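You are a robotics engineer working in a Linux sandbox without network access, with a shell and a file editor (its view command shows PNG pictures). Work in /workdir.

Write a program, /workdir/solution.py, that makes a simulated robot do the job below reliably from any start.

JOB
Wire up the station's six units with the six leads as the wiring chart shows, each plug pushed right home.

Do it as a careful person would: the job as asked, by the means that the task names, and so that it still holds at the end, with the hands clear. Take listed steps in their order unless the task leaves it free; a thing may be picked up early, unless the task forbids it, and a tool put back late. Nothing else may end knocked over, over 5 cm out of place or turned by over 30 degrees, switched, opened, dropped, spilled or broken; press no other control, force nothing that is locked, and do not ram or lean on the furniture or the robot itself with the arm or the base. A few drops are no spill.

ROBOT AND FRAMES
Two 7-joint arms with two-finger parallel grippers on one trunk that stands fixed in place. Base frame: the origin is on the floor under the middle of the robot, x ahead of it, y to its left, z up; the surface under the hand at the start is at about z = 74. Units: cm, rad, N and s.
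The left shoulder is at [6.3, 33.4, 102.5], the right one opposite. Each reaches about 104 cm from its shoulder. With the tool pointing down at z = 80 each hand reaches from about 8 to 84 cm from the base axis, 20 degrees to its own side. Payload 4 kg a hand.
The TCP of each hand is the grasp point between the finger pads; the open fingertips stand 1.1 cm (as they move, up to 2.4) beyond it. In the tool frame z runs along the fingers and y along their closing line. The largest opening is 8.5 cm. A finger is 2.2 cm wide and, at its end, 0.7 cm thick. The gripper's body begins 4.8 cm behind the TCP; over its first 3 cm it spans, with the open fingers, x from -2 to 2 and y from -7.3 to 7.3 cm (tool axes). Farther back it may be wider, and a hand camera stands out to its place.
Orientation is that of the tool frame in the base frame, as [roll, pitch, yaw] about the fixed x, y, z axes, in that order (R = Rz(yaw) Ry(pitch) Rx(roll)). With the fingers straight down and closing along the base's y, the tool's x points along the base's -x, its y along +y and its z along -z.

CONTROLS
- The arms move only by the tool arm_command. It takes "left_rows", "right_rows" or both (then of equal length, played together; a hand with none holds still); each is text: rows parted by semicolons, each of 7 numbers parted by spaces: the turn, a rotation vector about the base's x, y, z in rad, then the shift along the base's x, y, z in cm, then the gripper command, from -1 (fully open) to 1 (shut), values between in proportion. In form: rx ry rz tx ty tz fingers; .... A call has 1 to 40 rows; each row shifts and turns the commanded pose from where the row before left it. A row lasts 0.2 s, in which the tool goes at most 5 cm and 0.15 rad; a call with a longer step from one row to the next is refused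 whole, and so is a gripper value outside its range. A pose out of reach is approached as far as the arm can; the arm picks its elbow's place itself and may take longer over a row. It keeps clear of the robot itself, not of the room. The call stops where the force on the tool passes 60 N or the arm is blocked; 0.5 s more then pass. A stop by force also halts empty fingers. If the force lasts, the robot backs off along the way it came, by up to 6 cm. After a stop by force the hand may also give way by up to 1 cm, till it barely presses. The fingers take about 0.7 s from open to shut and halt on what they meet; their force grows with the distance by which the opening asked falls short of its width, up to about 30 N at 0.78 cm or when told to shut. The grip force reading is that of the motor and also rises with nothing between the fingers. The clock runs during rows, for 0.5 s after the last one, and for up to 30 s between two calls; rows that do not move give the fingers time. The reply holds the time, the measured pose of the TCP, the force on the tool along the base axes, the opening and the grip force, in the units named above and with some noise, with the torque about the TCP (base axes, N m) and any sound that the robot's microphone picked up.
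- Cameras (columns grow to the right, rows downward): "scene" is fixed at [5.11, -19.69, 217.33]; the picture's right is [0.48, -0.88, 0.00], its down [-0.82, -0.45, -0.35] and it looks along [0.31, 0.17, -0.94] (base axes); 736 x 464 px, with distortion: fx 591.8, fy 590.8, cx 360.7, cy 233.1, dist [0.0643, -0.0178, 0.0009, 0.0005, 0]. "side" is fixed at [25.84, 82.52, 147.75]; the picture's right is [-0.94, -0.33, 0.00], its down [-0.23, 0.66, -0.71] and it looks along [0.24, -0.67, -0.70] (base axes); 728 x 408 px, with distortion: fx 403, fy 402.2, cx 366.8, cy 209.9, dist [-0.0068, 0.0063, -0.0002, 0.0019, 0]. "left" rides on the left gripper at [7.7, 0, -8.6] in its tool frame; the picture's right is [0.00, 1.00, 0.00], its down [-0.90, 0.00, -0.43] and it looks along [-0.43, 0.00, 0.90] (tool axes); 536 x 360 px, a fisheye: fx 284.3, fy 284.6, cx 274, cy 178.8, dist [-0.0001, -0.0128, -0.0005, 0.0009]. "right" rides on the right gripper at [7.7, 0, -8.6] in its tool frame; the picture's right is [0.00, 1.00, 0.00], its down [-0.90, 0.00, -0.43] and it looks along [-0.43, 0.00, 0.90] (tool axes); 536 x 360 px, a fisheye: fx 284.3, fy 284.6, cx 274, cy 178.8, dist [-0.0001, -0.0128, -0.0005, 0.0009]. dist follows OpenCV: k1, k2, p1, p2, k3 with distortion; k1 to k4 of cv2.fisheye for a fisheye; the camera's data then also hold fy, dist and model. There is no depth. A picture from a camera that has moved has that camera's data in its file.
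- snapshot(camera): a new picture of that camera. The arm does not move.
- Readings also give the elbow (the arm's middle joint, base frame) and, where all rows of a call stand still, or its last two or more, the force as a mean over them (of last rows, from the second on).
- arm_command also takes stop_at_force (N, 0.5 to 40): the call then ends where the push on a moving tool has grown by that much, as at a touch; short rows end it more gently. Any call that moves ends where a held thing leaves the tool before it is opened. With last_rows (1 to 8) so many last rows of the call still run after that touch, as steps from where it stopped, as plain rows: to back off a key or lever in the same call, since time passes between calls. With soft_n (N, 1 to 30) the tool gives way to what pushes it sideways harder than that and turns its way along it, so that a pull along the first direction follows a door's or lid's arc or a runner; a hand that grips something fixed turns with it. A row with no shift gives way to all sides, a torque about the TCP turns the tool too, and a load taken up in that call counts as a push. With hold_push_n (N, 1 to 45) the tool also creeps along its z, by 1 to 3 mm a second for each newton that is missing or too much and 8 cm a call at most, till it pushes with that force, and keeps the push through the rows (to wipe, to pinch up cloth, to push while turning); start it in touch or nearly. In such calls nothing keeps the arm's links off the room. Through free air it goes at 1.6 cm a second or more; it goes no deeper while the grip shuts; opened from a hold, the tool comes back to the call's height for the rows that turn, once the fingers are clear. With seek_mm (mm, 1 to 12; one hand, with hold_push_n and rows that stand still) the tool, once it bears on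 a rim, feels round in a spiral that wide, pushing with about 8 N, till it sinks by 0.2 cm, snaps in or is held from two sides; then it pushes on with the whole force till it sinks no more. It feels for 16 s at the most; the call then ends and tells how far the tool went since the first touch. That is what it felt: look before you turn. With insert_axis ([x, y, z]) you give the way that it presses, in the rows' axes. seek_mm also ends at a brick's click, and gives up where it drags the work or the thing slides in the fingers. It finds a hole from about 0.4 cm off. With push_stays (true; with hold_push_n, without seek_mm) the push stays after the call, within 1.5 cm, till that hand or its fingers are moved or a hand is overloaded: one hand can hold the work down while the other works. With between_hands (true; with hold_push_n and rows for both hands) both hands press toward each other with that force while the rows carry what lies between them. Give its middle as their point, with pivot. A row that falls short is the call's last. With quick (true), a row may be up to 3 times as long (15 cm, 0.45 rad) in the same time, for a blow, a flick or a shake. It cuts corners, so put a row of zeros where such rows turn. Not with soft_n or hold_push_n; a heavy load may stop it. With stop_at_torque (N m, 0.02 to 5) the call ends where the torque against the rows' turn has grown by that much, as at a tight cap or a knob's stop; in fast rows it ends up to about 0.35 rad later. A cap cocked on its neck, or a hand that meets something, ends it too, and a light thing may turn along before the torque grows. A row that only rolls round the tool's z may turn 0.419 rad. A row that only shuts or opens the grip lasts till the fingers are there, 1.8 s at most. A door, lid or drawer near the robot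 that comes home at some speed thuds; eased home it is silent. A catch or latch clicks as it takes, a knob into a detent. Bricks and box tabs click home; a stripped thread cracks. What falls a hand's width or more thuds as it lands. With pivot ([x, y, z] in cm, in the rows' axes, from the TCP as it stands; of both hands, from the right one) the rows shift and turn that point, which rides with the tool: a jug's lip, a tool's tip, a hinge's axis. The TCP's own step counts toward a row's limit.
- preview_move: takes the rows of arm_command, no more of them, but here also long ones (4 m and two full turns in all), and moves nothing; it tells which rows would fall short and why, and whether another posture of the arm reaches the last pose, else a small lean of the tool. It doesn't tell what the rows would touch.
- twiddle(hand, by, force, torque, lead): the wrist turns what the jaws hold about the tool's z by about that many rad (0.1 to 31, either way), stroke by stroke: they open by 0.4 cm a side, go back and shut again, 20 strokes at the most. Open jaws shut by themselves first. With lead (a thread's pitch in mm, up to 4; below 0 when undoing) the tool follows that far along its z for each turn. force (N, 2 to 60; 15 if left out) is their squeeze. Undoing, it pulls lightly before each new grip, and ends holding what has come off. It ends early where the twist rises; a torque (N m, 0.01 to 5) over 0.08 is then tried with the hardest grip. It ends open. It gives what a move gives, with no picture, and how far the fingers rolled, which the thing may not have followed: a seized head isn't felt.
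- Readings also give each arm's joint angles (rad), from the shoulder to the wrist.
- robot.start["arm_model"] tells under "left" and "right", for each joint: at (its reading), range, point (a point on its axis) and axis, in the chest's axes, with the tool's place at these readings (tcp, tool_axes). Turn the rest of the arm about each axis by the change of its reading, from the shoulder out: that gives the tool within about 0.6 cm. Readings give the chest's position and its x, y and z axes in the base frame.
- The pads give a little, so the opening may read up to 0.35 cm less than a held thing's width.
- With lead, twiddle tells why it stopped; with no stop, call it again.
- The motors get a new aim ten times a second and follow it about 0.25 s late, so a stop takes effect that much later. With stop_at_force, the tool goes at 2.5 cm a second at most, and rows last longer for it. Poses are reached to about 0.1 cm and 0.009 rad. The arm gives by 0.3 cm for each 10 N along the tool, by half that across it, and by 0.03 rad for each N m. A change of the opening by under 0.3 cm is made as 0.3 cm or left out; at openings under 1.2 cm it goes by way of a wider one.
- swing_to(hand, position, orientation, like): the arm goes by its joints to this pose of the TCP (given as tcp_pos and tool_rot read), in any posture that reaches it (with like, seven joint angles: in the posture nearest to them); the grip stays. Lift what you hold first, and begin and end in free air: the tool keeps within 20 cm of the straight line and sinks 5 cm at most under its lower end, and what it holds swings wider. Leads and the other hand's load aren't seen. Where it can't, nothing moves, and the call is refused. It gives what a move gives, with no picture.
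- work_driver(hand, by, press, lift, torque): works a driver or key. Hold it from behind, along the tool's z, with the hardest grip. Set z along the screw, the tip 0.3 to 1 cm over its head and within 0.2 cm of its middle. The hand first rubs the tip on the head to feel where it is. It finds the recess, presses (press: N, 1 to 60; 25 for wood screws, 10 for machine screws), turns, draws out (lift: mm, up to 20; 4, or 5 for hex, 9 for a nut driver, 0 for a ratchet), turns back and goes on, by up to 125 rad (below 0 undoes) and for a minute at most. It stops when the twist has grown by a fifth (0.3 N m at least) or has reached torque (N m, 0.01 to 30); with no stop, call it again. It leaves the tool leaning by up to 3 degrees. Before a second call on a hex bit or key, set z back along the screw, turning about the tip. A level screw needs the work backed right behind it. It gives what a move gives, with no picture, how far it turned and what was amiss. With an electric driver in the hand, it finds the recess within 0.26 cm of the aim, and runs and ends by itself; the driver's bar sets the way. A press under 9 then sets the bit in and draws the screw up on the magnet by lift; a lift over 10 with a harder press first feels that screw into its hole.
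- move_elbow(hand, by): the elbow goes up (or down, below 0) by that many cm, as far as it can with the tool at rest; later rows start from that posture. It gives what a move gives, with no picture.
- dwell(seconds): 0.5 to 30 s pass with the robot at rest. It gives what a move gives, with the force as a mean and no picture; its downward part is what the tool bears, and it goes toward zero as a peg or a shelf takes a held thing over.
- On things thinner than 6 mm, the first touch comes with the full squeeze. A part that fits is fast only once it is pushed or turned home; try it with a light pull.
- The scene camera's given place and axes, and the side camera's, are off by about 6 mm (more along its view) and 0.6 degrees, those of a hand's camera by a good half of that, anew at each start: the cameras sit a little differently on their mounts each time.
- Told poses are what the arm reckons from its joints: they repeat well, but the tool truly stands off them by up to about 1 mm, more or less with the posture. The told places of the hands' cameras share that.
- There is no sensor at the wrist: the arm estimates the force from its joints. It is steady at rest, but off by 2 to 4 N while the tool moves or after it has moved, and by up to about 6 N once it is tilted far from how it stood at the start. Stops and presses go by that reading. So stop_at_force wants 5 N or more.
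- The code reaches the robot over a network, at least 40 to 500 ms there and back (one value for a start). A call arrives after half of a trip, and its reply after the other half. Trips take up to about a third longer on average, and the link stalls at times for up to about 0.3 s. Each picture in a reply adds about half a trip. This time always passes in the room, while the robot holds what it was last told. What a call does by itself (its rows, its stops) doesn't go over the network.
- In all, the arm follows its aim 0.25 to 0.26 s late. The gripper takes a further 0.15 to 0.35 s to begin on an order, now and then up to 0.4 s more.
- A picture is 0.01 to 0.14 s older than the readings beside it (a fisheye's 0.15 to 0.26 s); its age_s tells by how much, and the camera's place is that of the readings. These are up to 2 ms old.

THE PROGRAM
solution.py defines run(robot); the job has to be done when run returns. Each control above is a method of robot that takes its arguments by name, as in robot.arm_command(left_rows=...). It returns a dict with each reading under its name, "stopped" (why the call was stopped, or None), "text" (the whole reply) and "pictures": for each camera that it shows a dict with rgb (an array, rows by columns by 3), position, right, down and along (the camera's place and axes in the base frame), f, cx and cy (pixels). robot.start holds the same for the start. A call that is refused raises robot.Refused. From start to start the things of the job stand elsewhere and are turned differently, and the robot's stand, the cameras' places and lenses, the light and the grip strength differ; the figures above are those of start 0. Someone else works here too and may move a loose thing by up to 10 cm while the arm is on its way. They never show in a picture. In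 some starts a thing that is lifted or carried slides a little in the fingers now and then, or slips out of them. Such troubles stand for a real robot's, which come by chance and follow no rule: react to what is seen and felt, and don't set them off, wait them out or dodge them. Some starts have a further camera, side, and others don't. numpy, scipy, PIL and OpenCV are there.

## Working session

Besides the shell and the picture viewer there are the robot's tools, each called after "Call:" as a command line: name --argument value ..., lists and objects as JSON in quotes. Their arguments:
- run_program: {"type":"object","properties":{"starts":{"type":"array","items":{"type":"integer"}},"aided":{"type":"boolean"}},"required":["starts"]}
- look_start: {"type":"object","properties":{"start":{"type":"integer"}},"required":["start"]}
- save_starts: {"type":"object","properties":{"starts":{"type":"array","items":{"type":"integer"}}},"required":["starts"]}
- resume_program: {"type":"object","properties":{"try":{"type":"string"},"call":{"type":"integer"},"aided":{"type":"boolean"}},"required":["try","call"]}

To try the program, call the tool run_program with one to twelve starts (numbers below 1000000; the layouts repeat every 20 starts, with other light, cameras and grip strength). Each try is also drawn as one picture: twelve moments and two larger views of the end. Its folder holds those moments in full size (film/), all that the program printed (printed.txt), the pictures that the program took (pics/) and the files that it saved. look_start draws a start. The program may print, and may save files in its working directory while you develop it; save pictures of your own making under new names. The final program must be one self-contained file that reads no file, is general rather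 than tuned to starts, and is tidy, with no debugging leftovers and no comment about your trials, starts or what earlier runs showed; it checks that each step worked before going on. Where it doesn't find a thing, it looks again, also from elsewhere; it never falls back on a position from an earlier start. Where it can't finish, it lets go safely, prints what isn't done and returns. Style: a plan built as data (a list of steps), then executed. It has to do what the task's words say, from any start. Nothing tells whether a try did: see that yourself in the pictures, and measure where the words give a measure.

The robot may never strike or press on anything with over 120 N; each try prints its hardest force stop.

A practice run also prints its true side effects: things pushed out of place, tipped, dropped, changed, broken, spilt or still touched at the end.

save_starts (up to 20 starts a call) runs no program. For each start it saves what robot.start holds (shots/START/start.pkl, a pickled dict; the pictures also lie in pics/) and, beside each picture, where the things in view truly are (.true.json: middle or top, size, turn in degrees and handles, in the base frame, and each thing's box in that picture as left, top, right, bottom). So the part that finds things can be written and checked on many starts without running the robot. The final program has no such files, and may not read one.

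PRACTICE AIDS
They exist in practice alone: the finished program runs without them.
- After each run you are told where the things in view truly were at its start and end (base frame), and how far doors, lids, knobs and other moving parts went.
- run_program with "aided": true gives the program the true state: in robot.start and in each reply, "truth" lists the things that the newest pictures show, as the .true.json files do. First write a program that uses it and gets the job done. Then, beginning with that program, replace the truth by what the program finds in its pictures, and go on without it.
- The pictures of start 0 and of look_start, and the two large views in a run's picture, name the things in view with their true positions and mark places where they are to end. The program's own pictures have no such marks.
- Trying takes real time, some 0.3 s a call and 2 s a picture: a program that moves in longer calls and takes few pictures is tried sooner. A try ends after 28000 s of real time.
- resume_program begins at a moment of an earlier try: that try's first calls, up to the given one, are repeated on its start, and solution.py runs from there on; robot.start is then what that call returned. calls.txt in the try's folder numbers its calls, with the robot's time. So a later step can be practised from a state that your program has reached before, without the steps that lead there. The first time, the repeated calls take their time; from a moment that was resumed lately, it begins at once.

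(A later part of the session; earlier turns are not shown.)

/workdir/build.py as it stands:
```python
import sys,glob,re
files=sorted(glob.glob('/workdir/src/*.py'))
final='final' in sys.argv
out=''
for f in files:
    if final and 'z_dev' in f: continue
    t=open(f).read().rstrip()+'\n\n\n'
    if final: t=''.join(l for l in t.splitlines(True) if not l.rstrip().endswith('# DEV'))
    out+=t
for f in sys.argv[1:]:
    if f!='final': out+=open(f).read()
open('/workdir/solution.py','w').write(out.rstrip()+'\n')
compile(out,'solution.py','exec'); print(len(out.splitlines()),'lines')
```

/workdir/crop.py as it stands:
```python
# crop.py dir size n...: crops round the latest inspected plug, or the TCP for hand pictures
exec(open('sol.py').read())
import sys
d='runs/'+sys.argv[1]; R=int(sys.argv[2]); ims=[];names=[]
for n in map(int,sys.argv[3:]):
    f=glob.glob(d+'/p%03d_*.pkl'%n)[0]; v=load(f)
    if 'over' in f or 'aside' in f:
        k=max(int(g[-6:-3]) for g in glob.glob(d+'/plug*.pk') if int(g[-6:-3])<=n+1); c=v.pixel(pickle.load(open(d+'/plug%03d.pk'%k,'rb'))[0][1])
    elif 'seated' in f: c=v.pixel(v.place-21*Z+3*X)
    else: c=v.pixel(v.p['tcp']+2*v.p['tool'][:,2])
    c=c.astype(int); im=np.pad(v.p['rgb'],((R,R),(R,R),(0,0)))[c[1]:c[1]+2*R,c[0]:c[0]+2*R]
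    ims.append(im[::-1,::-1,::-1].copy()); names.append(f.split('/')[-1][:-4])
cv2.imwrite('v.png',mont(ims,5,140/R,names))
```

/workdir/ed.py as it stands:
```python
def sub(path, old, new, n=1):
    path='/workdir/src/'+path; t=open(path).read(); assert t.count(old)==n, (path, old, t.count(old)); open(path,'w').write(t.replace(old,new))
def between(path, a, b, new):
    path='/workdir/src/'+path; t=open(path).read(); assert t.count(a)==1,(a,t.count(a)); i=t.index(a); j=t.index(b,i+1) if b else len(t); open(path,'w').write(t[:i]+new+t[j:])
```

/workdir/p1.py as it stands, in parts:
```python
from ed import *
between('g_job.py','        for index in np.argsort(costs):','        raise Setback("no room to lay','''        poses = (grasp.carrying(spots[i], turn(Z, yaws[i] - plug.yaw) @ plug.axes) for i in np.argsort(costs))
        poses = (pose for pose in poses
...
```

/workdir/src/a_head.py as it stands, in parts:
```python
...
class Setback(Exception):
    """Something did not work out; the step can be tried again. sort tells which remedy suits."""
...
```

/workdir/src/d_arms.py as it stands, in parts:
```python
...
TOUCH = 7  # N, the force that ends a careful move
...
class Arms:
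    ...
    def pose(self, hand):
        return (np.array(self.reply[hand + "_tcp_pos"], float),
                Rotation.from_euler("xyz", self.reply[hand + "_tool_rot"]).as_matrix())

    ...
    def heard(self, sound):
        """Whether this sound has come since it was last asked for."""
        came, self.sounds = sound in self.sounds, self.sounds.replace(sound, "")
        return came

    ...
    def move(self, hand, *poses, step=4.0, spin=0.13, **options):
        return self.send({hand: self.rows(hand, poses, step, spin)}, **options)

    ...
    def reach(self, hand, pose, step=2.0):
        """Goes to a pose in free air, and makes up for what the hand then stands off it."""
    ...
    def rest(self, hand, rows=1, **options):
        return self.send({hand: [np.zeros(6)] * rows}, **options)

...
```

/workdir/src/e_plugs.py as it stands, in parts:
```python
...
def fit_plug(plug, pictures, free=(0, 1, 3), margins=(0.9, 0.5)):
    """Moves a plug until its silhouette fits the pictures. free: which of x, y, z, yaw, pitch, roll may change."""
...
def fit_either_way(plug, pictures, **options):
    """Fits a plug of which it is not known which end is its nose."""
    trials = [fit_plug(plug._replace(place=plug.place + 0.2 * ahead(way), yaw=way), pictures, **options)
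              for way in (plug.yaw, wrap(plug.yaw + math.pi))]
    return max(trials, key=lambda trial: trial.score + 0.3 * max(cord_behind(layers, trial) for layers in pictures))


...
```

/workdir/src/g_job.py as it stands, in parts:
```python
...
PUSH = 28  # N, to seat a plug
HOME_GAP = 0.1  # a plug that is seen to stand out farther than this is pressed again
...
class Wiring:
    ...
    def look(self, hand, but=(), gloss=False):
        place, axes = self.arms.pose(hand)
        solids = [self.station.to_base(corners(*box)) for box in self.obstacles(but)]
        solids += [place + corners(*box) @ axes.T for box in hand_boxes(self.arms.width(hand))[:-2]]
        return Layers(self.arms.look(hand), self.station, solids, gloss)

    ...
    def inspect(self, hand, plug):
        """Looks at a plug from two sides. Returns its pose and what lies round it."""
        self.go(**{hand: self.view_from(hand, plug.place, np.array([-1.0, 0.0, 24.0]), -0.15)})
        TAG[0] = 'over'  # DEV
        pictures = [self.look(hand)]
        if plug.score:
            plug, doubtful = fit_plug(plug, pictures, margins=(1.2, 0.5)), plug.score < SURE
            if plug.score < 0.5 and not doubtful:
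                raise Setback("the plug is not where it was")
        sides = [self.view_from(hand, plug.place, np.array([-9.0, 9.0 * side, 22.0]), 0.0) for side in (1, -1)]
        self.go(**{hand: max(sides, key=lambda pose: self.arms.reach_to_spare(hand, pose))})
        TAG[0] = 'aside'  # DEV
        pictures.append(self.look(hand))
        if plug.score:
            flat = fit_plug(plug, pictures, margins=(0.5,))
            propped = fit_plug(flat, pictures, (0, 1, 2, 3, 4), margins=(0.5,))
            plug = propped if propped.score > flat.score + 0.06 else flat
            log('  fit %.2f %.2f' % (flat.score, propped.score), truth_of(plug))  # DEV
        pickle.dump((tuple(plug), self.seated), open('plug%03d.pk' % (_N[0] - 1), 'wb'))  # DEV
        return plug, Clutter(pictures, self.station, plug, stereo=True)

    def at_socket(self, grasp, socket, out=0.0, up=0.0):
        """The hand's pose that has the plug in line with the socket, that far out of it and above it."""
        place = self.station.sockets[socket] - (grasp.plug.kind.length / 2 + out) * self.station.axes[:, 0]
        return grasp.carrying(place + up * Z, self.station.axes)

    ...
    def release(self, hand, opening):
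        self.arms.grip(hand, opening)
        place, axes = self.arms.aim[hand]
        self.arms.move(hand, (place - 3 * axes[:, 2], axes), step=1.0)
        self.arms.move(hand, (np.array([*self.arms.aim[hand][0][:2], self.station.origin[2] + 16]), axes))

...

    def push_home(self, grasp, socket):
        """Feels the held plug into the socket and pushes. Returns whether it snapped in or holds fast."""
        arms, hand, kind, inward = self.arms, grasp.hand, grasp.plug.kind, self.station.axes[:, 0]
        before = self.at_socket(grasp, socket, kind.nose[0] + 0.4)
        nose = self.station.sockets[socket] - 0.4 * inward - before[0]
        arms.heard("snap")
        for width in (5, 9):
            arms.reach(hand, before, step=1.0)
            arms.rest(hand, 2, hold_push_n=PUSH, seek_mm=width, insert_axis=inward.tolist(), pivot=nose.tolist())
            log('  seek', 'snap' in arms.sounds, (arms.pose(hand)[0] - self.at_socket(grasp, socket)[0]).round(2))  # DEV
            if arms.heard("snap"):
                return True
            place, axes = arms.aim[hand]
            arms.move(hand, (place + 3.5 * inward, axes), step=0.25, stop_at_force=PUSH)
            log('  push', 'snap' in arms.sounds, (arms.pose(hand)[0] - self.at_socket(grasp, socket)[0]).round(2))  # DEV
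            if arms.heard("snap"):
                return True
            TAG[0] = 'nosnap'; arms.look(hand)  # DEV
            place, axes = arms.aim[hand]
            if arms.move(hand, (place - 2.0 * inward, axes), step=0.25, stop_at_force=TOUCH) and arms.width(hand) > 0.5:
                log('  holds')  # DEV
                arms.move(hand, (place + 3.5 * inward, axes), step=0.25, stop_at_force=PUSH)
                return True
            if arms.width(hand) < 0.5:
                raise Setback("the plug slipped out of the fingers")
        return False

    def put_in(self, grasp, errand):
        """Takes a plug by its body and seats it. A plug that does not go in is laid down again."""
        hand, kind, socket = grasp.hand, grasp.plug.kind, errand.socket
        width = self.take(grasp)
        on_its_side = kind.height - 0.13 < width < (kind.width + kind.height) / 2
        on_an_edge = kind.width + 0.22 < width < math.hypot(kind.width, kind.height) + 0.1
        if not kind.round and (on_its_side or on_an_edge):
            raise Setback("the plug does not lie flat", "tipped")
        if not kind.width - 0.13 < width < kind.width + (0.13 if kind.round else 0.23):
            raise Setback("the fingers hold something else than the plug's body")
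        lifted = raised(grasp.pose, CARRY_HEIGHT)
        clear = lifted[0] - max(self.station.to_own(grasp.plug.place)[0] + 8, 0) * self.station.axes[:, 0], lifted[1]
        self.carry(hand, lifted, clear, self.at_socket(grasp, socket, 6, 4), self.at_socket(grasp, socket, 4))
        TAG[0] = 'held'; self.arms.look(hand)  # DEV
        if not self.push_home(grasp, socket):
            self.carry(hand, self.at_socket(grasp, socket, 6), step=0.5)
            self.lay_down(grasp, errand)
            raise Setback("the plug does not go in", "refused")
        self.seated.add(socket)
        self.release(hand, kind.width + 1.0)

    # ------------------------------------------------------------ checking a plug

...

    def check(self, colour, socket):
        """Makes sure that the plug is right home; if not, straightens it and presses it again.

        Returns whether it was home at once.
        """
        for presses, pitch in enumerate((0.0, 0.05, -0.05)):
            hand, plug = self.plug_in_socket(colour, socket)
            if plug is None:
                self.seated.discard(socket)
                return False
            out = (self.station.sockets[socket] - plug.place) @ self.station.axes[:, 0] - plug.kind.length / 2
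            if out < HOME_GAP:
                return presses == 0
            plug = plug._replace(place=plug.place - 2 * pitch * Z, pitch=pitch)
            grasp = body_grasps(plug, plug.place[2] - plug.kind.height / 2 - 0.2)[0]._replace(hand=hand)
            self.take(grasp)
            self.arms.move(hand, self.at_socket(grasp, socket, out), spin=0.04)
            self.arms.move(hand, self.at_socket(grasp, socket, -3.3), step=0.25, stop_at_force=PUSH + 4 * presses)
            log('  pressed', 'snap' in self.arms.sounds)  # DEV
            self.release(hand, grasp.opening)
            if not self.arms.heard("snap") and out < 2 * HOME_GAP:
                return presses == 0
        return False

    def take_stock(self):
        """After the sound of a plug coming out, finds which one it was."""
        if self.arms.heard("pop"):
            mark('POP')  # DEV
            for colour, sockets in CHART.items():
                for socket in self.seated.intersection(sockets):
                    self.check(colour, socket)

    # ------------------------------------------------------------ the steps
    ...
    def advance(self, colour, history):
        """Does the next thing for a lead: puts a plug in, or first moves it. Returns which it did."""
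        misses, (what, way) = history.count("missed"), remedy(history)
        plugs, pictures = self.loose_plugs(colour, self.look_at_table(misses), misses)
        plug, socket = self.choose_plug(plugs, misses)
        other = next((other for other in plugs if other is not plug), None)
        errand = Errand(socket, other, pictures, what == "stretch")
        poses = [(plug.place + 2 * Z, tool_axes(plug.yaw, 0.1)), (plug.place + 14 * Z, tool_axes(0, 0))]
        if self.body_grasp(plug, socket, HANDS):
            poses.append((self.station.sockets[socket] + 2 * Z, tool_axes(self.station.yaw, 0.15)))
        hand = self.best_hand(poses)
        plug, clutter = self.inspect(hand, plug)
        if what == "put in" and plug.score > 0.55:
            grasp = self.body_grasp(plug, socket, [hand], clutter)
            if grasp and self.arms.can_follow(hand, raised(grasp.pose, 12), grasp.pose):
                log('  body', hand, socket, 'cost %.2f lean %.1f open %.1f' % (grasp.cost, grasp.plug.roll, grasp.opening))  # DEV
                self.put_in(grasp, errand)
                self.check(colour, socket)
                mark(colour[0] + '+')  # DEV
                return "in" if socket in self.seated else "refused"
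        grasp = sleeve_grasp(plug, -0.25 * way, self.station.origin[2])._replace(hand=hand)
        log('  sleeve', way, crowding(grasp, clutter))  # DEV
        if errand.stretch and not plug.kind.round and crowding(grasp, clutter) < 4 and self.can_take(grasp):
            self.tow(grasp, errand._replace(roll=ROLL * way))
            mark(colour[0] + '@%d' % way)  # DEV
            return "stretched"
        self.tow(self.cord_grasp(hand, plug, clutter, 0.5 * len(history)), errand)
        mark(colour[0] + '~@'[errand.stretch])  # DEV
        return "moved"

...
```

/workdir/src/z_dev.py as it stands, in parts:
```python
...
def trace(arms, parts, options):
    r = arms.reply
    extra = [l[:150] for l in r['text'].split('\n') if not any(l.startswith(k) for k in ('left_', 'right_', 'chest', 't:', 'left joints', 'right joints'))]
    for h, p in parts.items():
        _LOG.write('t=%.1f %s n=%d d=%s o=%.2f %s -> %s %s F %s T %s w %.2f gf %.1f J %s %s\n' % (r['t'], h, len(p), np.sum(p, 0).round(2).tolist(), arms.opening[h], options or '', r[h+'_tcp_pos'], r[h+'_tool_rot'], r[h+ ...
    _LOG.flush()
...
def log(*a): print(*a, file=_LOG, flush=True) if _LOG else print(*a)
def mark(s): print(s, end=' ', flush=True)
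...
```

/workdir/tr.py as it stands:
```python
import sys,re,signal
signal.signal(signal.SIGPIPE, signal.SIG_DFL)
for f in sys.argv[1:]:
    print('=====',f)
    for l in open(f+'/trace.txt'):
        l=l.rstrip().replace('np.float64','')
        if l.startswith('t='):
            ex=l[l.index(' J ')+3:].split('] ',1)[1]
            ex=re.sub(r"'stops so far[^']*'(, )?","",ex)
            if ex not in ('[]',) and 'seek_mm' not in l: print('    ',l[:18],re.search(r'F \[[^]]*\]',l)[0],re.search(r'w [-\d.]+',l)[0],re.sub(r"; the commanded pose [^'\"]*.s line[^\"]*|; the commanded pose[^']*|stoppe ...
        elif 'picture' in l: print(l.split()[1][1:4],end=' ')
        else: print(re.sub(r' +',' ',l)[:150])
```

```bash
cd /workdir && python3 - <<'EOF'
from ed import *
sub('g_job.py','flat = fit_plug(plug, pictures, margins=(0.5,))','flat = fit_either_way(plug, pictures, margins=(0.5,))')
EOF
python3 crop.py 024_start48 60 34 35 41 42 43 && cp v.png v1.png && python3 crop.py 010_start28 60 $(python3 - <<'EOF'
import re
L=open('runs/010_start28/trace.txt').read().split('\n')
i=[k for k,l in enumerate(L) if 'does not go in' in l][0]
print(' '.join([l.split()[1][1:4] for l in L[:i] if 'picture' in l][-6:-1]))
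EOF
) && python3 -c "
import cv2,numpy as np
cv2.imwrite('v.png',np.vstack([cv2.imread('v1.png'),cv2.imread('v.png')]))"; python3 tr.py runs/010_start28 | grep -B12 "does not go" | cut -c1-120
```

```text
039 040  fit 0.87 0.88
 body left ('SWITCH', '3') cost 0.42 lean 0.0 open 2.9
     t=212.1 left n=10  F [0.4, -0.8, -0.3] w 2.96 ["row 10: the force "]
 down [-0.05 -0.03 -0.05]
041  width 1.48
042  seek False [ 0.98 -1.01 -0.47]
     t=245.3 left n=15  F [-2.3, 0.6, 2.7] w 1.52 ["row 8: the force "]
 push False [ 1.05 -1.02 -0.41]
043  seek False [ 0.98 0.04 -1.13]
     t=271.4 left n=15  F [-2.6, 0.8, 1.9] w 1.48 ["row 9: the force "]
 push False [ 1.03 0.05 -1.18]
044  spot [-15. 26.3 0.7] yaw 1.62 room 3.5
045  SETBACK Setback('the plug does not go in')
```

View /workdir/v.png

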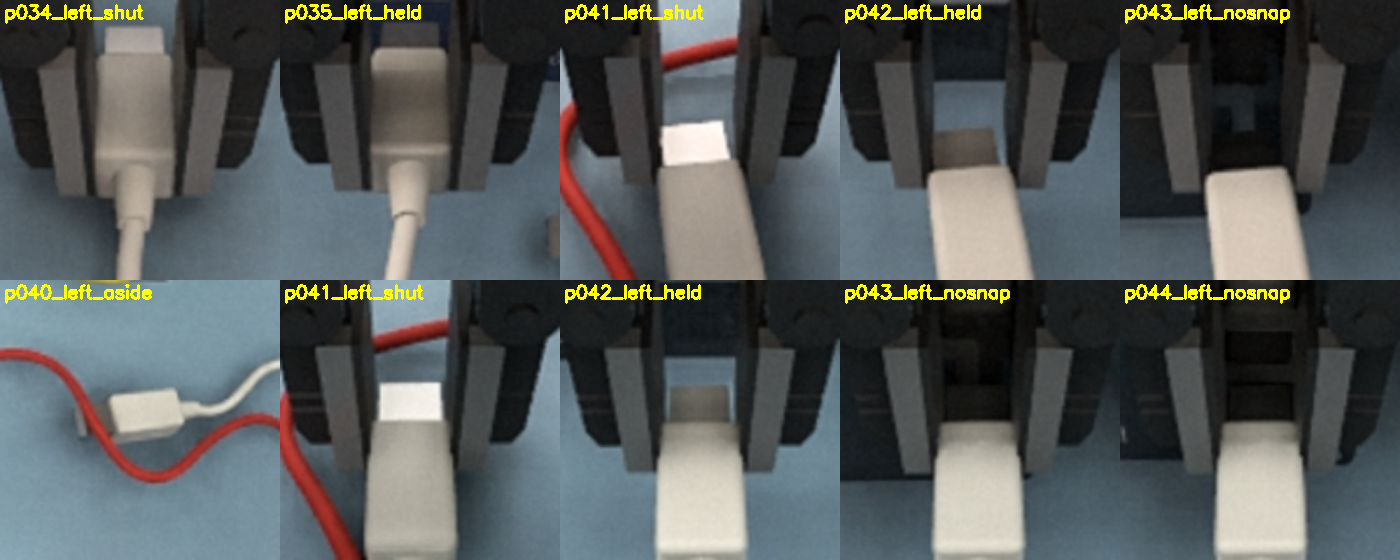

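```bash
cd /workdir && python3 - <<'EOF'
from ed import *
between('g_job.py','    def push_home(','    def put_in(','''    def push_home(self, grasp, socket):
        """Feels the held plug into the socket and pushes. Returns "snapped", "stuck" (it only holds) or None."""
        arms, hand, kind, inward = self.arms, grasp.hand, grasp.plug.kind, self.station.axes[:, 0]
        before = self.at_socket(grasp, socket, kind.nose[0] + 0.4)
        nose = self.station.sockets[socket] - 0.4 * inward - before[0]

        def shove(distance, force):
            place, axes = arms.aim[hand]
            return arms.move(hand, (place + distance * inward, axes), step=0.25, stop_at_force=force)

        arms.heard("snap")
        for width in (5, 9):
            arms.reach(hand, before, step=1.0)
            arms.rest(hand, 2, hold_push_n=PUSH, seek_mm=width, insert_axis=inward.tolist(), pivot=nose.tolist())
            log('  seek', 'snap' in arms.sounds, (arms.pose(hand)[0] - self.at_socket(grasp, socket)[0]).round(2))  # DEV
            if arms.heard("snap"):
                return "snapped"
            shove(3.5, PUSH)
            log('  push', 'snap' in arms.sounds, (arms.pose(hand)[0] - self.at_socket(grasp, socket)[0]).round(2))  # DEV
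            if arms.heard("snap"):
                return "snapped"
            TAG[0] = 'nosnap'; arms.look(hand)  # DEV
            holds = shove(-2.0, TOUCH)
            if arms.width(hand) < 0.5:
                raise Setback("the plug slipped out of the fingers")
            if holds:
                log('  holds')  # DEV
                shove(3.5, PUSH)
                return "snapped" if arms.heard("snap") else "stuck"
        return None

''')
sub('g_job.py','''        if not self.push_home(grasp, socket):
''','''        outcome = self.push_home(grasp, socket)
        if not outcome:
''')
sub('g_job.py','''        self.release(hand, kind.width + 1.0)
''','''        self.release(hand, kind.width + 1.0)
        self.check(grasp.plug.colour, socket, doubt=outcome == "stuck")
''')
sub('g_job.py','''                self.check(colour, socket)
                mark(colour[0] + '+')  # DEV''','''                mark(colour[0] + '+')  # DEV''')
sub('g_job.py','''    def check(self, colour, socket):
        """Makes sure that the plug is right home; if not, straightens it and presses it again.
''','''    def check(self, colour, socket, doubt=False):
        """Makes sure that the plug is right home; if not, or in doubt, straightens it and presses it again.
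''')
sub('g_job.py','''            if out < HOME_GAP:
''','''            if out < HOME_GAP and (presses or not doubt):
''')
EOF
grep -n "def check(" -A26 src/g_job.py; python3 build.py && rm -rf old/src_025 && cp -r src old/src_025
```

```text
432:    def check(self, colour, socket, doubt=False):
433-        """Makes sure that the plug is right home; if not, or in doubt, straightens it and presses it again.
434-
435-        Returns whether it was home at once.
436-        """
437-        for presses, pitch in enumerate((0.0, 0.05, -0.05)):
438-            hand, plug = self.plug_in_socket(colour, socket)
439-            if plug is None:
440-                self.seated.discard(socket)
441-                return False
442-            out = (self.station.sockets[socket] - plug.place) @ self.station.axes[:, 0] - plug.kind.length / 2
443-            if out < HOME_GAP and (presses or not doubt):
444-                return presses == 0
445-            plug = plug._replace(place=plug.place - 2 * pitch * Z, pitch=pitch)
446-            grasp = body_grasps(plug, plug.place[2] - plug.kind.height / 2 - 0.2)[0]._replace(hand=hand)
447-            self.take(grasp)
448-            self.arms.move(hand, self.at_socket(grasp, socket, out), spin=0.04)
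449-            self.arms.move(hand, self.at_socket(grasp, socket, -3.3), step=0.25, stop_at_force=PUSH + 4 * presses)
450-            log('  pressed', 'snap' in self.arms.sounds)  # DEV
451-            self.release(hand, grasp.opening)
452-            if not self.arms.heard("snap") and out < 2 * HOME_GAP:
453-                return presses == 0
454-        return False
455-
456-    def take_stock(self):
457-        """After the sound of a plug coming out, finds which one it was."""
458-        if self.arms.heard("pop"):
1476 lines
```

Call:
run_program --starts '[52,53,54,55,56,57,58,59,60,62,67,68]'

```text
start 52: the program ran to its end; ended at 1009 s after 504 calls; force stops 0; side effects: none; picture: runs/025_start52/film.png
truly, at the start (base frame, cm): yellow lead middle [61.5, 2.7, 74.3]; yellow plug middle [63.3, 18.8, 74.7], turned -7.0 degrees; yellow plug middle [59.5, -13.4, 74.7], turned 171.0 degrees; white lead middle [56.6, -4.5, 74.3]; white plug middle [59.5, 11.3, 74.7], turned -12.0 degrees; white plug middle [54.2, -20.5, 74.7], turned 170.0 degrees; red lead middle [46.1, 6.0, 74.2]; red plug middle [46.3, 21.9, 74.6], turned 0.0 degrees; red plug middle [46.2, -10.1, 74.6], turned 180.0 degrees; green lead middle [60.4, -33.4, 74.2]; green plug middle [63.5, -17.7, 74.5], turned -7.0 degrees; green plug middle [59.6, -49.3, 74.5], turned 173.0 degrees; orange lead middle [63.1, -42.8, 74.2]; orange plug middle [62.3, -26.9, 74.6], turned 3.0 degrees; orange plug middle [64.0, -58.8, 74.6], turned -177.0 degrees; black lead middle [42.5, -33.8, 74.2]
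truly, at the end (base frame, cm): yellow lead middle [56.9, 17.9, 76.6]; yellow plug middle [65.5, 21.5, 78.0], turned -90.0 degrees; yellow plug middle [65.5, 11.5, 78.0], turned -90.0 degrees; white lead middle [57.1, -0.4, 76.4]; white plug middle [65.5, 3.5, 78.0], turned -90.0 degrees; white plug middle [65.5, -5.7, 78.0], turned -90.0 degrees; red lead middle [57.0, -16.4, 76.6]; red plug middle [65.3, -10.0, 78.0], turned -90.0 degrees; red plug middle [65.3, -23.7, 78.0], turned -90.0 degrees; green lead middle [58.7, -25.8, 76.8]; green plug middle [65.3, -14.3, 78.0], turned -90.0 degrees; green plug middle [65.3, -37.5, 78.0], turned -91.0 degrees; orange lead middle [57.1, -36.4, 76.6]; orange plug middle [65.3, -28.3, 78.0], turned -90.0 degrees; orange plug middle [65.3, -41.5, 78.0], turned -90.0 degrees; black lead middle [56.7, -51.9, 76.6]
w> y+ y+ w+ w+ o> o> g+ g~ g+ o~ o+ o+ b+ b+ r+ r+ All twelve plugs are in.
t 1008.7

start 53: the program ran to its end; ended at 771 s after 458 calls; force stops 0; side effects: none; picture: runs/025_start53/film.png
truly, at the start (base frame, cm): yellow lead middle [66.6, 31.7, 74.3]; yellow plug middle [70.9, 47.4, 74.7], turned -15.0 degrees; yellow plug middle [62.3, 16.1, 74.7], turned 165.0 degrees; white lead middle [57.6, 17.0, 74.3]; white plug middle [55.9, 33.1, 74.7], turned 6.0 degrees; white plug middle [59.6, 0.8, 74.7], turned -174.0 degrees; red lead middle [49.1, 32.4, 74.2]; red plug middle [51.5, 48.1, 74.6], turned -8.0 degrees; red plug middle [47.0, 16.4, 74.6], turned 172.0 degrees; green lead middle [63.0, -18.2, 74.2]; green plug middle [65.7, -2.5, 74.5], turned -10.0 degrees; green plug middle [60.2, -34.0, 74.5], turned 170.0 degrees; orange lead middle [60.1, -25.1, 74.7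]; orange plug middle [58.2, -9.2, 74.6], turned 7.0 degrees; orange plug middle [62.0, -40.9, 74.6], turned -174.0 degrees; black lead middle [47.5, -16.3, 74.2]
truly, at the end (base frame, cm): yellow lead middle [61.9, 32.9, 76.7]; yellow plug middle [70.5, 36.5, 78.1], turned -90.0 degrees; yellow plug middle [70.5, 26.5, 78.0], turned -90.0 degrees; white lead middle [62.0, 14.6, 76.8]; white plug middle [70.5, 18.5, 78.0], turned -90.0 degrees; white plug middle [70.5, 9.3, 78.0], turned -90.0 degrees; red lead middle [62.0, -1.4, 76.8]; red plug middle [70.3, 5.0, 78.0], turned -90.0 degrees; red plug middle [70.3, -8.7, 78.0], turned -90.0 degrees; green lead middle [63.8, -10.8, 77.0]; green plug middle [70.2, 0.7, 78.0], turned -89.0 degrees; green plug middle [70.3, -22.5, 78.0], turned -90.0 degrees; orange lead middle [62.0, -21.3, 77.4]; orange plug middle [70.3, -13.3, 78.0], turned -90.0 degrees; orange plug middle [70.3, -26.5, 78.0], turned -90.0 degrees; black lead middle [61.7, -37.0, 76.7]
w> w> y+ y+ w+ w+ o> g+ g+ o+ o+ b+ b+ r+ r+ All twelve plugs are in.
t 770.7

start 54: the program ran to its end; ended at 677 s after 380 calls; force stops 0; side effects: none; picture: runs/025_start54/film.png
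truly, at the start (base frame, cm): yellow lead middle [45.2, 25.8, 74.3]; yellow plug middle [46.1, 42.0, 74.7], turned -3.0 degrees; yellow plug middle [44.3, 9.6, 74.7], turned 177.0 degrees; white lead middle [38.1, 22.5, 74.3]; white plug middle [37.3, 38.7, 74.7], turned 3.0 degrees; white plug middle [39.2, 6.3, 74.7], turned -177.0 degrees; red lead middle [31.9, 25.0, 74.2]; red plug middle [32.6, 40.9, 74.6], turned -2.0 degrees; red plug middle [31.6, 8.9, 74.6], turned 178.0 degrees; green lead middle [50.7, -20.9, 74.2]; green plug middle [49.5, -5.1, 74.5], turned 4.0 degrees; green plug middle [51.9, -36.9, 74.5], turned -176.0 degrees; orange lead middle [40.2, -18.1, 74.2]; orange plug middle [43.5, -2.5, 74.6], turned -12.0 degrees; orange plug middle [37.0, -33.8, 74.6], turned 168.0 degrees; black lead middle [34.7, -29.7, 74.2]
truly, at the end (base frame, cm): yellow lead middle [46.9, 32.8, 76.6]; yellow plug middle [55.5, 36.5, 78.0], turned -90.0 degrees; yellow plug middle [55.5, 26.5, 78.0], turned -90.0 degrees; white lead middle [47.0, 14.7, 76.8]; white plug middle [55.5, 18.5, 78.0], turned -90.0 degrees; white plug middle [55.5, 9.3, 78.0], turned -90.0 degrees; red lead middle [47.0, -1.4, 76.7]; red plug middle [55.3, 5.0, 78.0], turned -90.0 degrees; red plug middle [55.3, -8.7, 78.0], turned -90.0 degrees; green lead middle [48.8, -10.8, 77.1]; green plug middle [55.2, 0.7, 78.0], turned -90.0 degrees; green plug middle [55.3, -22.5, 78.0], turned -90.0 degrees; orange lead middle [47.1, -21.3, 76.8]; orange plug middle [55.3, -13.3, 78.0], turned -90.0 degrees; orange plug middle [55.3, -26.5, 78.0], turned -90.0 degrees; black lead middle [46.7, -36.9, 76.6]
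y+ y+ w+ w+ g+ g+ o+ o+ b+ b+ r+ r+ All twelve plugs are in.
t 677.2

start 55: the program ran to its end; ended at 793 s after 510 calls; force stops 0; side effects: none; picture: runs/025_start55/film.png
truly, at the start (base frame, cm): yellow lead middle [64.6, 16.0, 74.3]; yellow plug middle [66.0, 32.3, 74.7], turned -4.0 degrees; yellow plug middle [63.2, -0.1, 74.7], turned 175.0 degrees; white lead middle [52.6, 18.7, 74.3]; white plug middle [52.9, 34.9, 74.7], turned -1.0 degrees; white plug middle [52.6, 2.4, 74.7], turned 179.0 degrees; red lead middle [44.1, 26.8, 74.2]; red plug middle [45.1, 42.7, 74.6], turned -3.0 degrees; red plug middle [43.4, 10.8, 74.6], turned 177.0 degrees; green lead middle [53.9, -21.0, 74.2]; green plug middle [53.7, -5.1, 74.5], turned 0.0 degrees; green plug middle [53.9, -37.0, 74.5], turned -180.0 degrees; orange lead middle [49.2, -27.2, 74.2]; orange plug middle [49.1, -11.2, 74.6], turned 0.0 degrees; orange plug middle [49.3, -43.2, 74.6], turned -180.0 degrees; black lead middle [43.1, -20.1, 74.2]
truly, at the end (base frame, cm): yellow lead middle [57.1, 32.8, 76.3]; yellow plug middle [65.5, 36.5, 78.0], turned -90.0 degrees; yellow plug middle [65.5, 26.5, 78.0], turned -90.0 degrees; white lead middle [57.0, 14.9, 76.5]; white plug middle [65.5, 18.5, 78.0], turned -90.0 degrees; white plug middle [65.5, 9.3, 78.0], turned -90.0 degrees; red lead middle [57.0, -1.4, 76.7]; red plug middle [65.3, 5.0, 78.0], turned -90.0 degrees; red plug middle [65.3, -8.7, 78.0], turned -90.0 degrees; green lead middle [58.8, -10.8, 76.9]; green plug middle [65.3, 0.7, 78.0], turned -90.0 degrees; green plug middle [65.3, -22.5, 78.0], turned -90.0 degrees; orange lead middle [57.1, -21.2, 76.7]; orange plug middle [65.3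, -13.3, 78.0], turned -90.0 degrees; orange plug middle [65.3, -26.5, 78.0], turned -90.0 degrees; black lead middle [56.7, -37.0, 76.6]
w> y~ y+ y~ !(plug does not lie flat) y@0 y+ w+ w+ g+ g+ o+ o+ !(lead caught or slipped) b+ b+ r+ r+ All twelve plugs are in.
t 792.5

start 56: the program ran to its end; ended at 789 s after 468 calls; force stops 0; side effects: none; picture: runs/025_start56/film.png
truly, at the start (base frame, cm): yellow lead middle [51.0, 18.7, 74.3]; yellow plug middle [48.2, 34.7, 74.7], turned 10.0 degrees; yellow plug middle [53.8, 2.7, 74.7], turned -170.0 degrees; white lead middle [46.7, 9.6, 74.3]; white plug middle [41.8, 25.0, 74.7], turned 18.0 degrees; white plug middle [52.0, -5.8, 74.7], turned -162.0 degrees; red lead middle [38.4, 20.9, 74.2]; red plug middle [39.8, 36.7, 74.6], turned -4.0 degrees; red plug middle [37.4, 4.9, 74.6], turned 176.0 degrees; green lead middle [55.6, -30.8, 74.2]; green plug middle [53.5, -15.0, 74.5], turned 7.0 degrees; green plug middle [57.6, -46.6, 74.5], turned -173.0 degrees; orange lead middle [50.7, -26.6, 74.2]; orange plug middle [47.8, -10.9, 74.6], turned 11.0 degrees; orange plug middle [53.7, -42.3, 74.6], turned -169.0 degrees; black lead middle [42.6, -35.9, 74.2]
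truly, at the end (base frame, cm): yellow lead middle [51.9, 27.8, 76.5]; yellow plug middle [60.5, 31.5, 78.0], turned -90.0 degrees; yellow plug middle [60.5, 21.5, 78.0], turned -90.0 degrees; white lead middle [52.0, 9.6, 76.6]; white plug middle [60.5, 13.5, 78.0], turned -90.0 degrees; white plug middle [60.5, 4.3, 78.0], turned -90.0 degrees; red lead middle [52.0, -6.4, 76.6]; red plug middle [60.3, 0.0, 78.0], turned -90.0 degrees; red plug middle [60.3, -13.7, 78.0], turned -90.0 degrees; green lead middle [53.8, -15.9, 76.9]; green plug middle [60.2, -4.3, 78.0], turned -90.0 degrees; green plug middle [60.3, -27.5, 78.0], turned -90.0 degrees; orange lead middle [52.1, -26.3, 76.8]; orange plug middle [60.3, -18.3, 78.0], turned -90.0 degrees; orange plug middle [60.3, -31.5, 78.0], turned -90.0 degrees; black lead middle [51.7, -42.0, 76.6]
y+ y+ w+ w+ o> g+ g+ o+ o+ b+ b+ r+ r+ r~ r+ All twelve plugs are in.
t 788.7

start 57: the program ran to its end; ended at 897 s after 515 calls; force stops 0; side effects: none; picture: runs/025_start57/film.png
truly, at the start (base frame, cm): yellow lead middle [54.2, 23.2, 74.4]; yellow plug middle [58.9, 38.8, 74.8], turned -16.0 degrees; yellow plug middle [49.6, 7.6, 74.7], turned 164.0 degrees; white lead middle [57.1, 31.2, 74.3]; white plug middle [54.6, 47.2, 74.7], turned 10.0 degrees; white plug middle [60.0, 15.2, 74.7], turned -170.0 degrees; red lead middle [39.4, 25.6, 74.2]; red plug middle [40.6, 41.4, 74.6], turned -4.0 degrees; red plug middle [38.6, 9.5, 74.6], turned 176.0 degrees; green lead middle [57.5, -28.5, 74.2]; green plug middle [57.2, -12.6, 74.5], turned 1.0 degrees; green plug middle [57.6, -44.5, 74.5], turned -179.0 degrees; orange lead middle [38.5, -15.9, 74.4]; orange plug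 middle [35.7, -0.2, 74.6], turned 11.0 degrees; orange plug middle [41.5, -31.5, 74.6], turned -171.0 degrees; black lead middle [37.0, -27.2, 74.2]
truly, at the end (base frame, cm): yellow lead middle [54.5, 23.0, 77.7]; yellow plug middle [60.5, 31.5, 78.0], turned -90.0 degrees; yellow plug middle [60.5, 21.5, 78.0], turned -90.0 degrees; white lead middle [55.2, 11.7, 75.7]; white plug middle [60.5, 13.5, 78.0], turned -90.0 degrees; white plug middle [60.5, 4.3, 78.0], turned -90.0 degrees; red lead middle [52.0, -6.4, 76.7]; red plug middle [60.3, 0.0, 78.0], turned -90.0 degrees; red plug middle [60.3, -13.7, 78.0], turned -90.0 degrees; green lead middle [53.9, -15.7, 76.9]; green plug middle [60.2, -4.3, 78.0], turned -90.0 degrees; green plug middle [60.2, -27.5, 78.0], turned -90.0 degrees; orange lead middle [52.1, -26.3, 76.7]; orange plug middle [60.3, -18.3, 78.0], turned -90.0 degrees; orange plug middle [60.3, -31.5, 78.0], turned -90.0 degrees; black lead middle [51.7, -42.0, 76.7]
w> w> y+ y+ w+ w+ g~ g+ g+ o+ o~ o+ b+ b+ r+ r+ All twelve plugs are in.
t 897.4

start 58: the program ran to its end; ended at 1019 s after 500 calls; force stops 0; side effects: none; picture: runs/025_start58/film.png
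truly, at the start (base frame, cm): yellow lead middle [57.0, 15.0, 74.3]; yellow plug middle [58.9, 31.2, 74.7], turned -7.0 degrees; yellow plug middle [55.1, -1.1, 74.7], turned 173.0 degrees; white lead middle [60.7, 32.9, 74.3]; white plug middle [59.6, 49.1, 74.7], turned 5.0 degrees; white plug middle [62.2, 16.7, 74.7], turned -175.0 degrees; red lead middle [40.9, 12.8, 74.2]; red plug middle [41.8, 28.7, 74.6], turned -2.0 degrees; red plug middle [40.5, -3.3, 74.6], turned 178.0 degrees; green lead middle [59.2, -10.5, 74.2]; green plug middle [62.5, 5.0, 74.5], turned -12.0 degrees; green plug middle [55.8, -26.1, 74.5], turned 168.0 degrees; orange lead middle [58.1, -28.2, 74.2]; orange plug middle [62.7, -12.9, 74.6], turned -16.0 degrees; orange plug middle [53.6, -43.6, 74.6], turned 163.0 degrees; black lead middle [45.2, -27.0, 74.2]
truly, at the end (base frame, cm): yellow lead middle [56.9, 32.8, 76.6]; yellow plug middle [65.5, 36.5, 78.0], turned -90.0 degrees; yellow plug middle [65.5, 26.5, 78.0], turned -90.0 degrees; white lead middle [57.1, 14.7, 76.4]; white plug middle [65.5, 18.5, 78.0], turned -90.0 degrees; white plug middle [65.5, 9.3, 78.0], turned -90.0 degrees; red lead middle [57.0, -1.4, 76.7]; red plug middle [65.3, 5.0, 78.0], turned -90.0 degrees; red plug middle [65.3, -8.7, 78.0], turned -90.0 degrees; green lead middle [58.8, -10.9, 76.9]; green plug middle [65.2, 0.7, 78.0], turned -89.0 degrees; green plug middle [65.3, -22.5, 78.0], turned -90.0 degrees; orange lead middle [57.1, -21.2, 76.7]; orange plug middle [65.3, -13.3, 78.0], turned -90.0 degrees; orange plug middle [65.3, -26.5, 78.0], turned -90.0 degrees; black lead middle [56.7, -37.0, 76.5]
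w> w> y+ y+ w+ w+ o> g+ g+ !(ped out of the fingers) o+ o+ b+ b+ !(lead caught or slipped) r+ r+ All twelve plugs are in.
t 1019.0

start 59: the program ran to its end; ended at 862 s after 497 calls; force stops 0; side effects: none; picture: runs/025_start59/film.png
truly, at the start (base frame, cm): yellow lead middle [67.7, 24.8, 74.3]; yellow plug middle [73.5, 40.0, 74.7], turned -21.0 degrees; yellow plug middle [62.0, 9.7, 74.7], turned 159.0 degrees; white lead middle [53.7, 8.6, 74.3]; white plug middle [53.5, 24.8, 74.7], turned 1.0 degrees; white plug middle [54.1, -7.7, 74.7], turned -179.0 degrees; red lead middle [46.2, 20.2, 74.2]; red plug middle [48.0, 35.9, 74.6], turned -6.0 degrees; red plug middle [44.7, 4.2, 74.6], turned 174.0 degrees; green lead middle [64.9, -21.1, 74.2]; green plug middle [68.4, -5.6, 74.5], turned -13.0 degrees; green plug middle [61.3, -36.7, 74.5], turned 167.0 degrees; orange lead middle [51.8, -29.1, 74.2]; orange plug middle [49.3, -13.3, 74.6], turned 9.0 degrees; orange plug middle [54.3, -44.8, 74.6], turned -170.0 degrees; black lead middle [52.1, -23.0, 74.5]
truly, at the end (base frame, cm): yellow lead middle [61.9, 27.8, 76.5]; yellow plug middle [70.5, 31.5, 78.0], turned -90.0 degrees; yellow plug middle [70.5, 21.5, 78.0], turned -90.0 degrees; white lead middle [62.0, 9.6, 76.7]; white plug middle [70.5, 13.5, 78.0], turned -90.0 degrees; white plug middle [70.5, 4.3, 78.0], turned -90.0 degrees; red lead middle [62.0, -6.4, 76.7]; red plug middle [70.3, 0.0, 78.0], turned -90.0 degrees; red plug middle [70.3, -13.7, 78.0], turned -90.0 degrees; green lead middle [63.7, -15.9, 77.0]; green plug middle [70.2, -4.3, 78.1], turned -89.0 degrees; green plug middle [70.3, -27.5, 78.0], turned -91.0 degrees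; orange lead middle [62.1, -26.1, 76.7]; orange plug middle [70.3, -18.3, 78.0], turned -90.0 degrees; orange plug middle [70.3, -31.5, 78.0], turned -90.0 degrees; black lead middle [62.1, -38.7, 77.4]
y~ y+ y+ w+ w+ g+ g+ o+ o+ b+ b~ b~ b~ b+ r+ r+ All twelve plugs are in.
t 862.1

start 60: the program ran to its end; ended at 956 s after 562 calls; force stops 0; side effects: none; picture: runs/025_start60/film.png
truly, at the start (base frame, cm): yellow lead middle [51.6, 29.4, 74.5]; yellow plug middle [55.4, 45.3, 74.7], turned -8.0 degrees; yellow plug middle [50.6, 13.1, 74.7], turned 172.0 degrees; white lead middle [48.4, 14.3, 74.3]; white plug middle [47.9, 30.5, 74.8], turned 6.0 degrees; white plug middle [51.9, -1.7, 74.7], turned -173.0 degrees; red lead middle [44.7, 35.8, 74.2]; red plug middle [38.6, 50.4, 74.6], turned 23.0 degrees; red plug middle [51.2, 21.0, 74.6], turned -157.0 degrees; green lead middle [46.8, -26.3, 74.2]; green plug middle [44.0, -10.6, 74.5], turned 10.0 degrees; green plug middle [49.4, -42.1, 74.5], turned -170.0 degrees; orange lead middle [40.0, -19.9, 74.2]; orange plug middle [38.4, -4.0, 74.6], turned 6.0 degrees; orange plug middle [41.6, -35.8, 74.6], turned -174.0 degrees; black lead middle [39.3, -17.7, 74.3]
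truly, at the end (base frame, cm): yellow lead middle [46.8, 32.2, 77.0]; yellow plug middle [55.5, 36.5, 78.0], turned -90.0 degrees; yellow plug middle [55.5, 26.5, 78.0], turned -90.0 degrees; white lead middle [47.3, 14.5, 75.9]; white plug middle [55.5, 18.5, 78.0], turned -90.0 degrees; white plug middle [55.5, 9.3, 78.0], turned -90.0 degrees; red lead middle [47.3, -1.0, 76.1]; red plug middle [55.3, 5.0, 78.0], turned -90.0 degrees; red plug middle [55.3, -8.7, 78.0], turned -90.0 degrees; green lead middle [48.9, -10.8, 76.7]; green plug middle [55.2, 0.7, 77.9], turned -90.0 degrees; green plug middle [55.2, -22.5, 78.0], turned -90.0 degrees; orange lead middle [47.1, -21.3, 76.8]; orange plug middle [55.3, -13.3, 78.0], turned -90.0 degrees; orange plug middle [55.3, -26.5, 78.0], turned -90.0 degrees; black lead middle [46.7, -36.1, 76.5]
w> w> r> y+ y+ w+ w+ b> g+ g+ o+ o+ b+ b+ r~ r~ !(he plug does not go in) r+ r+ All twelve plugs are in.
t 955.5

start 62: the program ran to its end; ended at 780 s after 476 calls; force stops 0; side effects: none; picture: runs/025_start62/film.png
truly, at the start (base frame, cm): yellow lead middle [45.4, 15.8, 74.4]; yellow plug middle [45.2, 31.5, 74.8], turned -5.0 degrees; yellow plug middle [46.4, 0.0, 74.7], turned -177.0 degrees; white lead middle [42.0, 23.8, 74.4]; white plug middle [41.1, 39.8, 74.7], turned 5.0 degrees; white plug middle [43.6, 7.7, 74.7], turned -173.0 degrees; red lead middle [33.7, 18.4, 74.2]; red plug middle [35.0, 34.2, 74.6], turned -4.0 degrees; red plug middle [32.8, 2.4, 74.6], turned 176.0 degrees; green lead middle [47.9, -19.1, 74.2]; green plug middle [51.7, -3.7, 74.5], turned -14.0 degrees; green plug middle [44.0, -34.6, 74.5], turned 166.0 degrees; orange lead middle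 [37.1, -17.8, 74.2]; orange plug middle [39.6, -2.0, 74.6], turned -9.0 degrees; orange plug middle [34.6, -33.6, 74.6], turned 171.0 degrees; black lead middle [39.4, -30.0, 74.3]
truly, at the end (base frame, cm): yellow lead middle [48.3, 31.4, 76.3]; yellow plug middle [55.5, 36.5, 78.0], turned -90.0 degrees; yellow plug middle [55.5, 26.5, 78.0], turned -90.0 degrees; white lead middle [46.5, 13.3, 76.9]; white plug middle [55.5, 18.5, 78.0], turned 90.0 degrees; white plug middle [55.6, 9.3, 78.0], turned 90.0 degrees; red lead middle [47.0, -1.4, 76.8]; red plug middle [55.3, 5.0, 78.0], turned -90.0 degrees; red plug middle [55.3, -8.7, 78.0], turned -90.0 degrees; green lead middle [48.8, -10.9, 76.8]; green plug middle [55.2, 0.7, 78.0], turned -90.0 degrees; green plug middle [55.2, -22.5, 78.0], turned -91.0 degrees; orange lead middle [48.2, -22.6, 76.3]; orange plug middle [55.3, -13.3, 78.0], turned -90.0 degrees; orange plug middle [55.3, -26.5, 78.0], turned -90.0 degrees; black lead middle [46.9, -34.8, 76.7]
w> w> y+ !(lead caught or slipped) y+ w+ w~ w+ g+ g+ o+ o+ b+ b+ r+ r+ All twelve plugs are in.
t 779.6

start 67: the program ran to its end; ended at 2223 s after 1476 calls; force stops 0; side effects: none; picture: runs/025_start67/film.png
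truly, at the start (base frame, cm): yellow lead middle [50.5, 32.3, 74.4]; yellow plug middle [57.5, 46.7, 74.7], turned -20.0 degrees; yellow plug middle [46.6, 16.1, 74.7], turned 160.0 degrees; white lead middle [33.5, 21.6, 74.3]; white plug middle [36.5, 36.8, 74.7], turned 10.0 degrees; white plug middle [24.9, 8.5, 74.7], turned 146.0 degrees; red lead middle [33.9, 11.0, 74.4]; red plug middle [28.8, 26.0, 74.6], turned 17.0 degrees; red plug middle [39.5, -4.1, 74.6], turned -163.0 degrees; green lead middle [43.3, -18.9, 74.2]; green plug middle [47.2, -3.5, 74.5], turned -14.0 degrees; green plug middle [39.2, -34.4, 74.5], turned 165.0 degrees; orange lead middle [43.8, -31.2, 74.2]; orange plug middle [47.7, -15.7, 74.6], turned -14.0 degrees; orange plug middle [39.9, -46.7, 74.6], turned 166.0 degrees; black lead middle [27.9, -17.7, 74.2]
truly, at the end (base frame, cm): yellow lead middle [42.1, 33.4, 76.3]; yellow plug middle [50.5, 36.5, 78.0], turned -90.0 degrees; yellow plug middle [50.5, 26.5, 78.0], turned -90.0 degrees; white lead middle [41.7, 18.4, 76.8]; white plug middle [35.2, 33.0, 75.0], turned -19.0 degrees; white plug middle [50.5, 9.3, 78.0], turned -89.0 degrees; red lead middle [44.6, 3.0, 77.6]; red plug middle [50.2, 5.1, 78.0], turned 87.0 degrees; red plug middle [50.2, -8.4, 78.0], turned 83.0 degrees; green lead middle [44.8, -10.9, 76.9]; green plug middle [50.2, 0.8, 78.0], turned -92.0 degrees; green plug middle [50.2, -22.5, 78.0], turned -91.0 degrees; orange lead middle [42.3, -21.3, 76.4]; orange plug middle [50.3, -13.3, 78.0], turned -90.0 degrees; orange plug middle [50.2, -26.6, 77.9], turned -87.0 degrees; black lead middle [41.7, -37.0, 76.6]
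w> y+ y~ y+ r> w~ w+ w+ o> g+ g+ !(lead caught or slipped) o+ o+ b+ b+ r+ r~ !(e than the plug's body) !(lead caught or slipped) !(lead caught or slipped) !(lead caught or slipped) POP r~ !(e than the plug's body) r~ r+ r+ amiss ['white'] !(plug does not lie flat) !( take hold of the lead) !(plug does not lie flat) !( take hold of the lead) !(plug does not lie flat) w@0 !(plug does not lie flat) w@1 !(plug does not lie flat) !(m to lay the plug down) !(plug does not lie flat) !(m to lay the plug down) !(plug does not lie flat) !(m to lay the plug down) !(plug does not lie flat) !(m to lay the plug down) !(plug does not lie flat) !(m to lay the plug down) !(plug does not lie flat) !(m to lay the plug down) !(m to lay the plug down) TIME UP
Not plugged in: white in SWITCH 3
t 2222.4

start 68: the program ran to its end; ended at 697 s after 386 calls; force stops 0; side effects: none; picture: runs/025_start68/film.png
truly, at the start (base frame, cm): yellow lead middle [53.9, 26.7, 74.3]; yellow plug middle [50.5, 42.7, 74.7], turned 12.0 degrees; yellow plug middle [57.4, 10.9, 74.7], turned -168.0 degrees; white lead middle [41.7, 19.0, 74.3]; white plug middle [41.4, 35.2, 74.7], turned 2.0 degrees; white plug middle [42.3, 2.7, 74.7], turned -178.0 degrees; red lead middle [40.2, 30.6, 74.6]; red plug middle [45.7, 45.3, 74.6], turned -17.0 degrees; red plug middle [36.2, 14.8, 74.6], turned 163.0 degrees; green lead middle [55.5, -12.3, 74.2]; green plug middle [55.9, 3.6, 74.5], turned -2.0 degrees; green plug middle [54.9, -28.3, 74.5], turned 178.0 degrees; orange lead middle [44.7, -24.5, 74.2]; orange plug middle [44.1, -8.5, 74.6], turned 2.0 degrees; orange plug middle [45.4, -40.5, 74.6], turned -178.0 degrees; black lead middle [39.1, -17.0, 74.2]
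truly, at the end (base frame, cm): yellow lead middle [51.9, 32.7, 76.6]; yellow plug middle [60.5, 36.5, 78.0], turned -90.0 degrees; yellow plug middle [60.5, 26.5, 78.1], turned -90.0 degrees; white lead middle [52.0, 14.7, 76.7]; white plug middle [60.5, 18.5, 78.1], turned -90.0 degrees; white plug middle [60.6, 9.3, 78.0], turned -90.0 degrees; red lead middle [51.9, -1.3, 76.9]; red plug middle [60.3, 5.0, 78.0], turned -90.0 degrees; red plug middle [60.3, -8.7, 78.0], turned -90.0 degrees; green lead middle [53.8, -10.8, 77.0]; green plug middle [60.2, 0.7, 78.0], turned -89.0 degrees; green plug middle [60.2, -22.5, 78.0], turned -90.0 degrees; orange lead middle [52.1, -21.2, 76.3]; orange plug middle [60.3, -13.3, 78.0], turned -90.0 degrees; orange plug middle [60.2, -26.5, 77.8], turned -88.0 degrees; black lead middle [51.7, -37.0, 76.6]
y+ y+ w+ w+ g+ g+ o+ o+ b+ b+ r+ r+ All twelve plugs are in.
t 696.5
```

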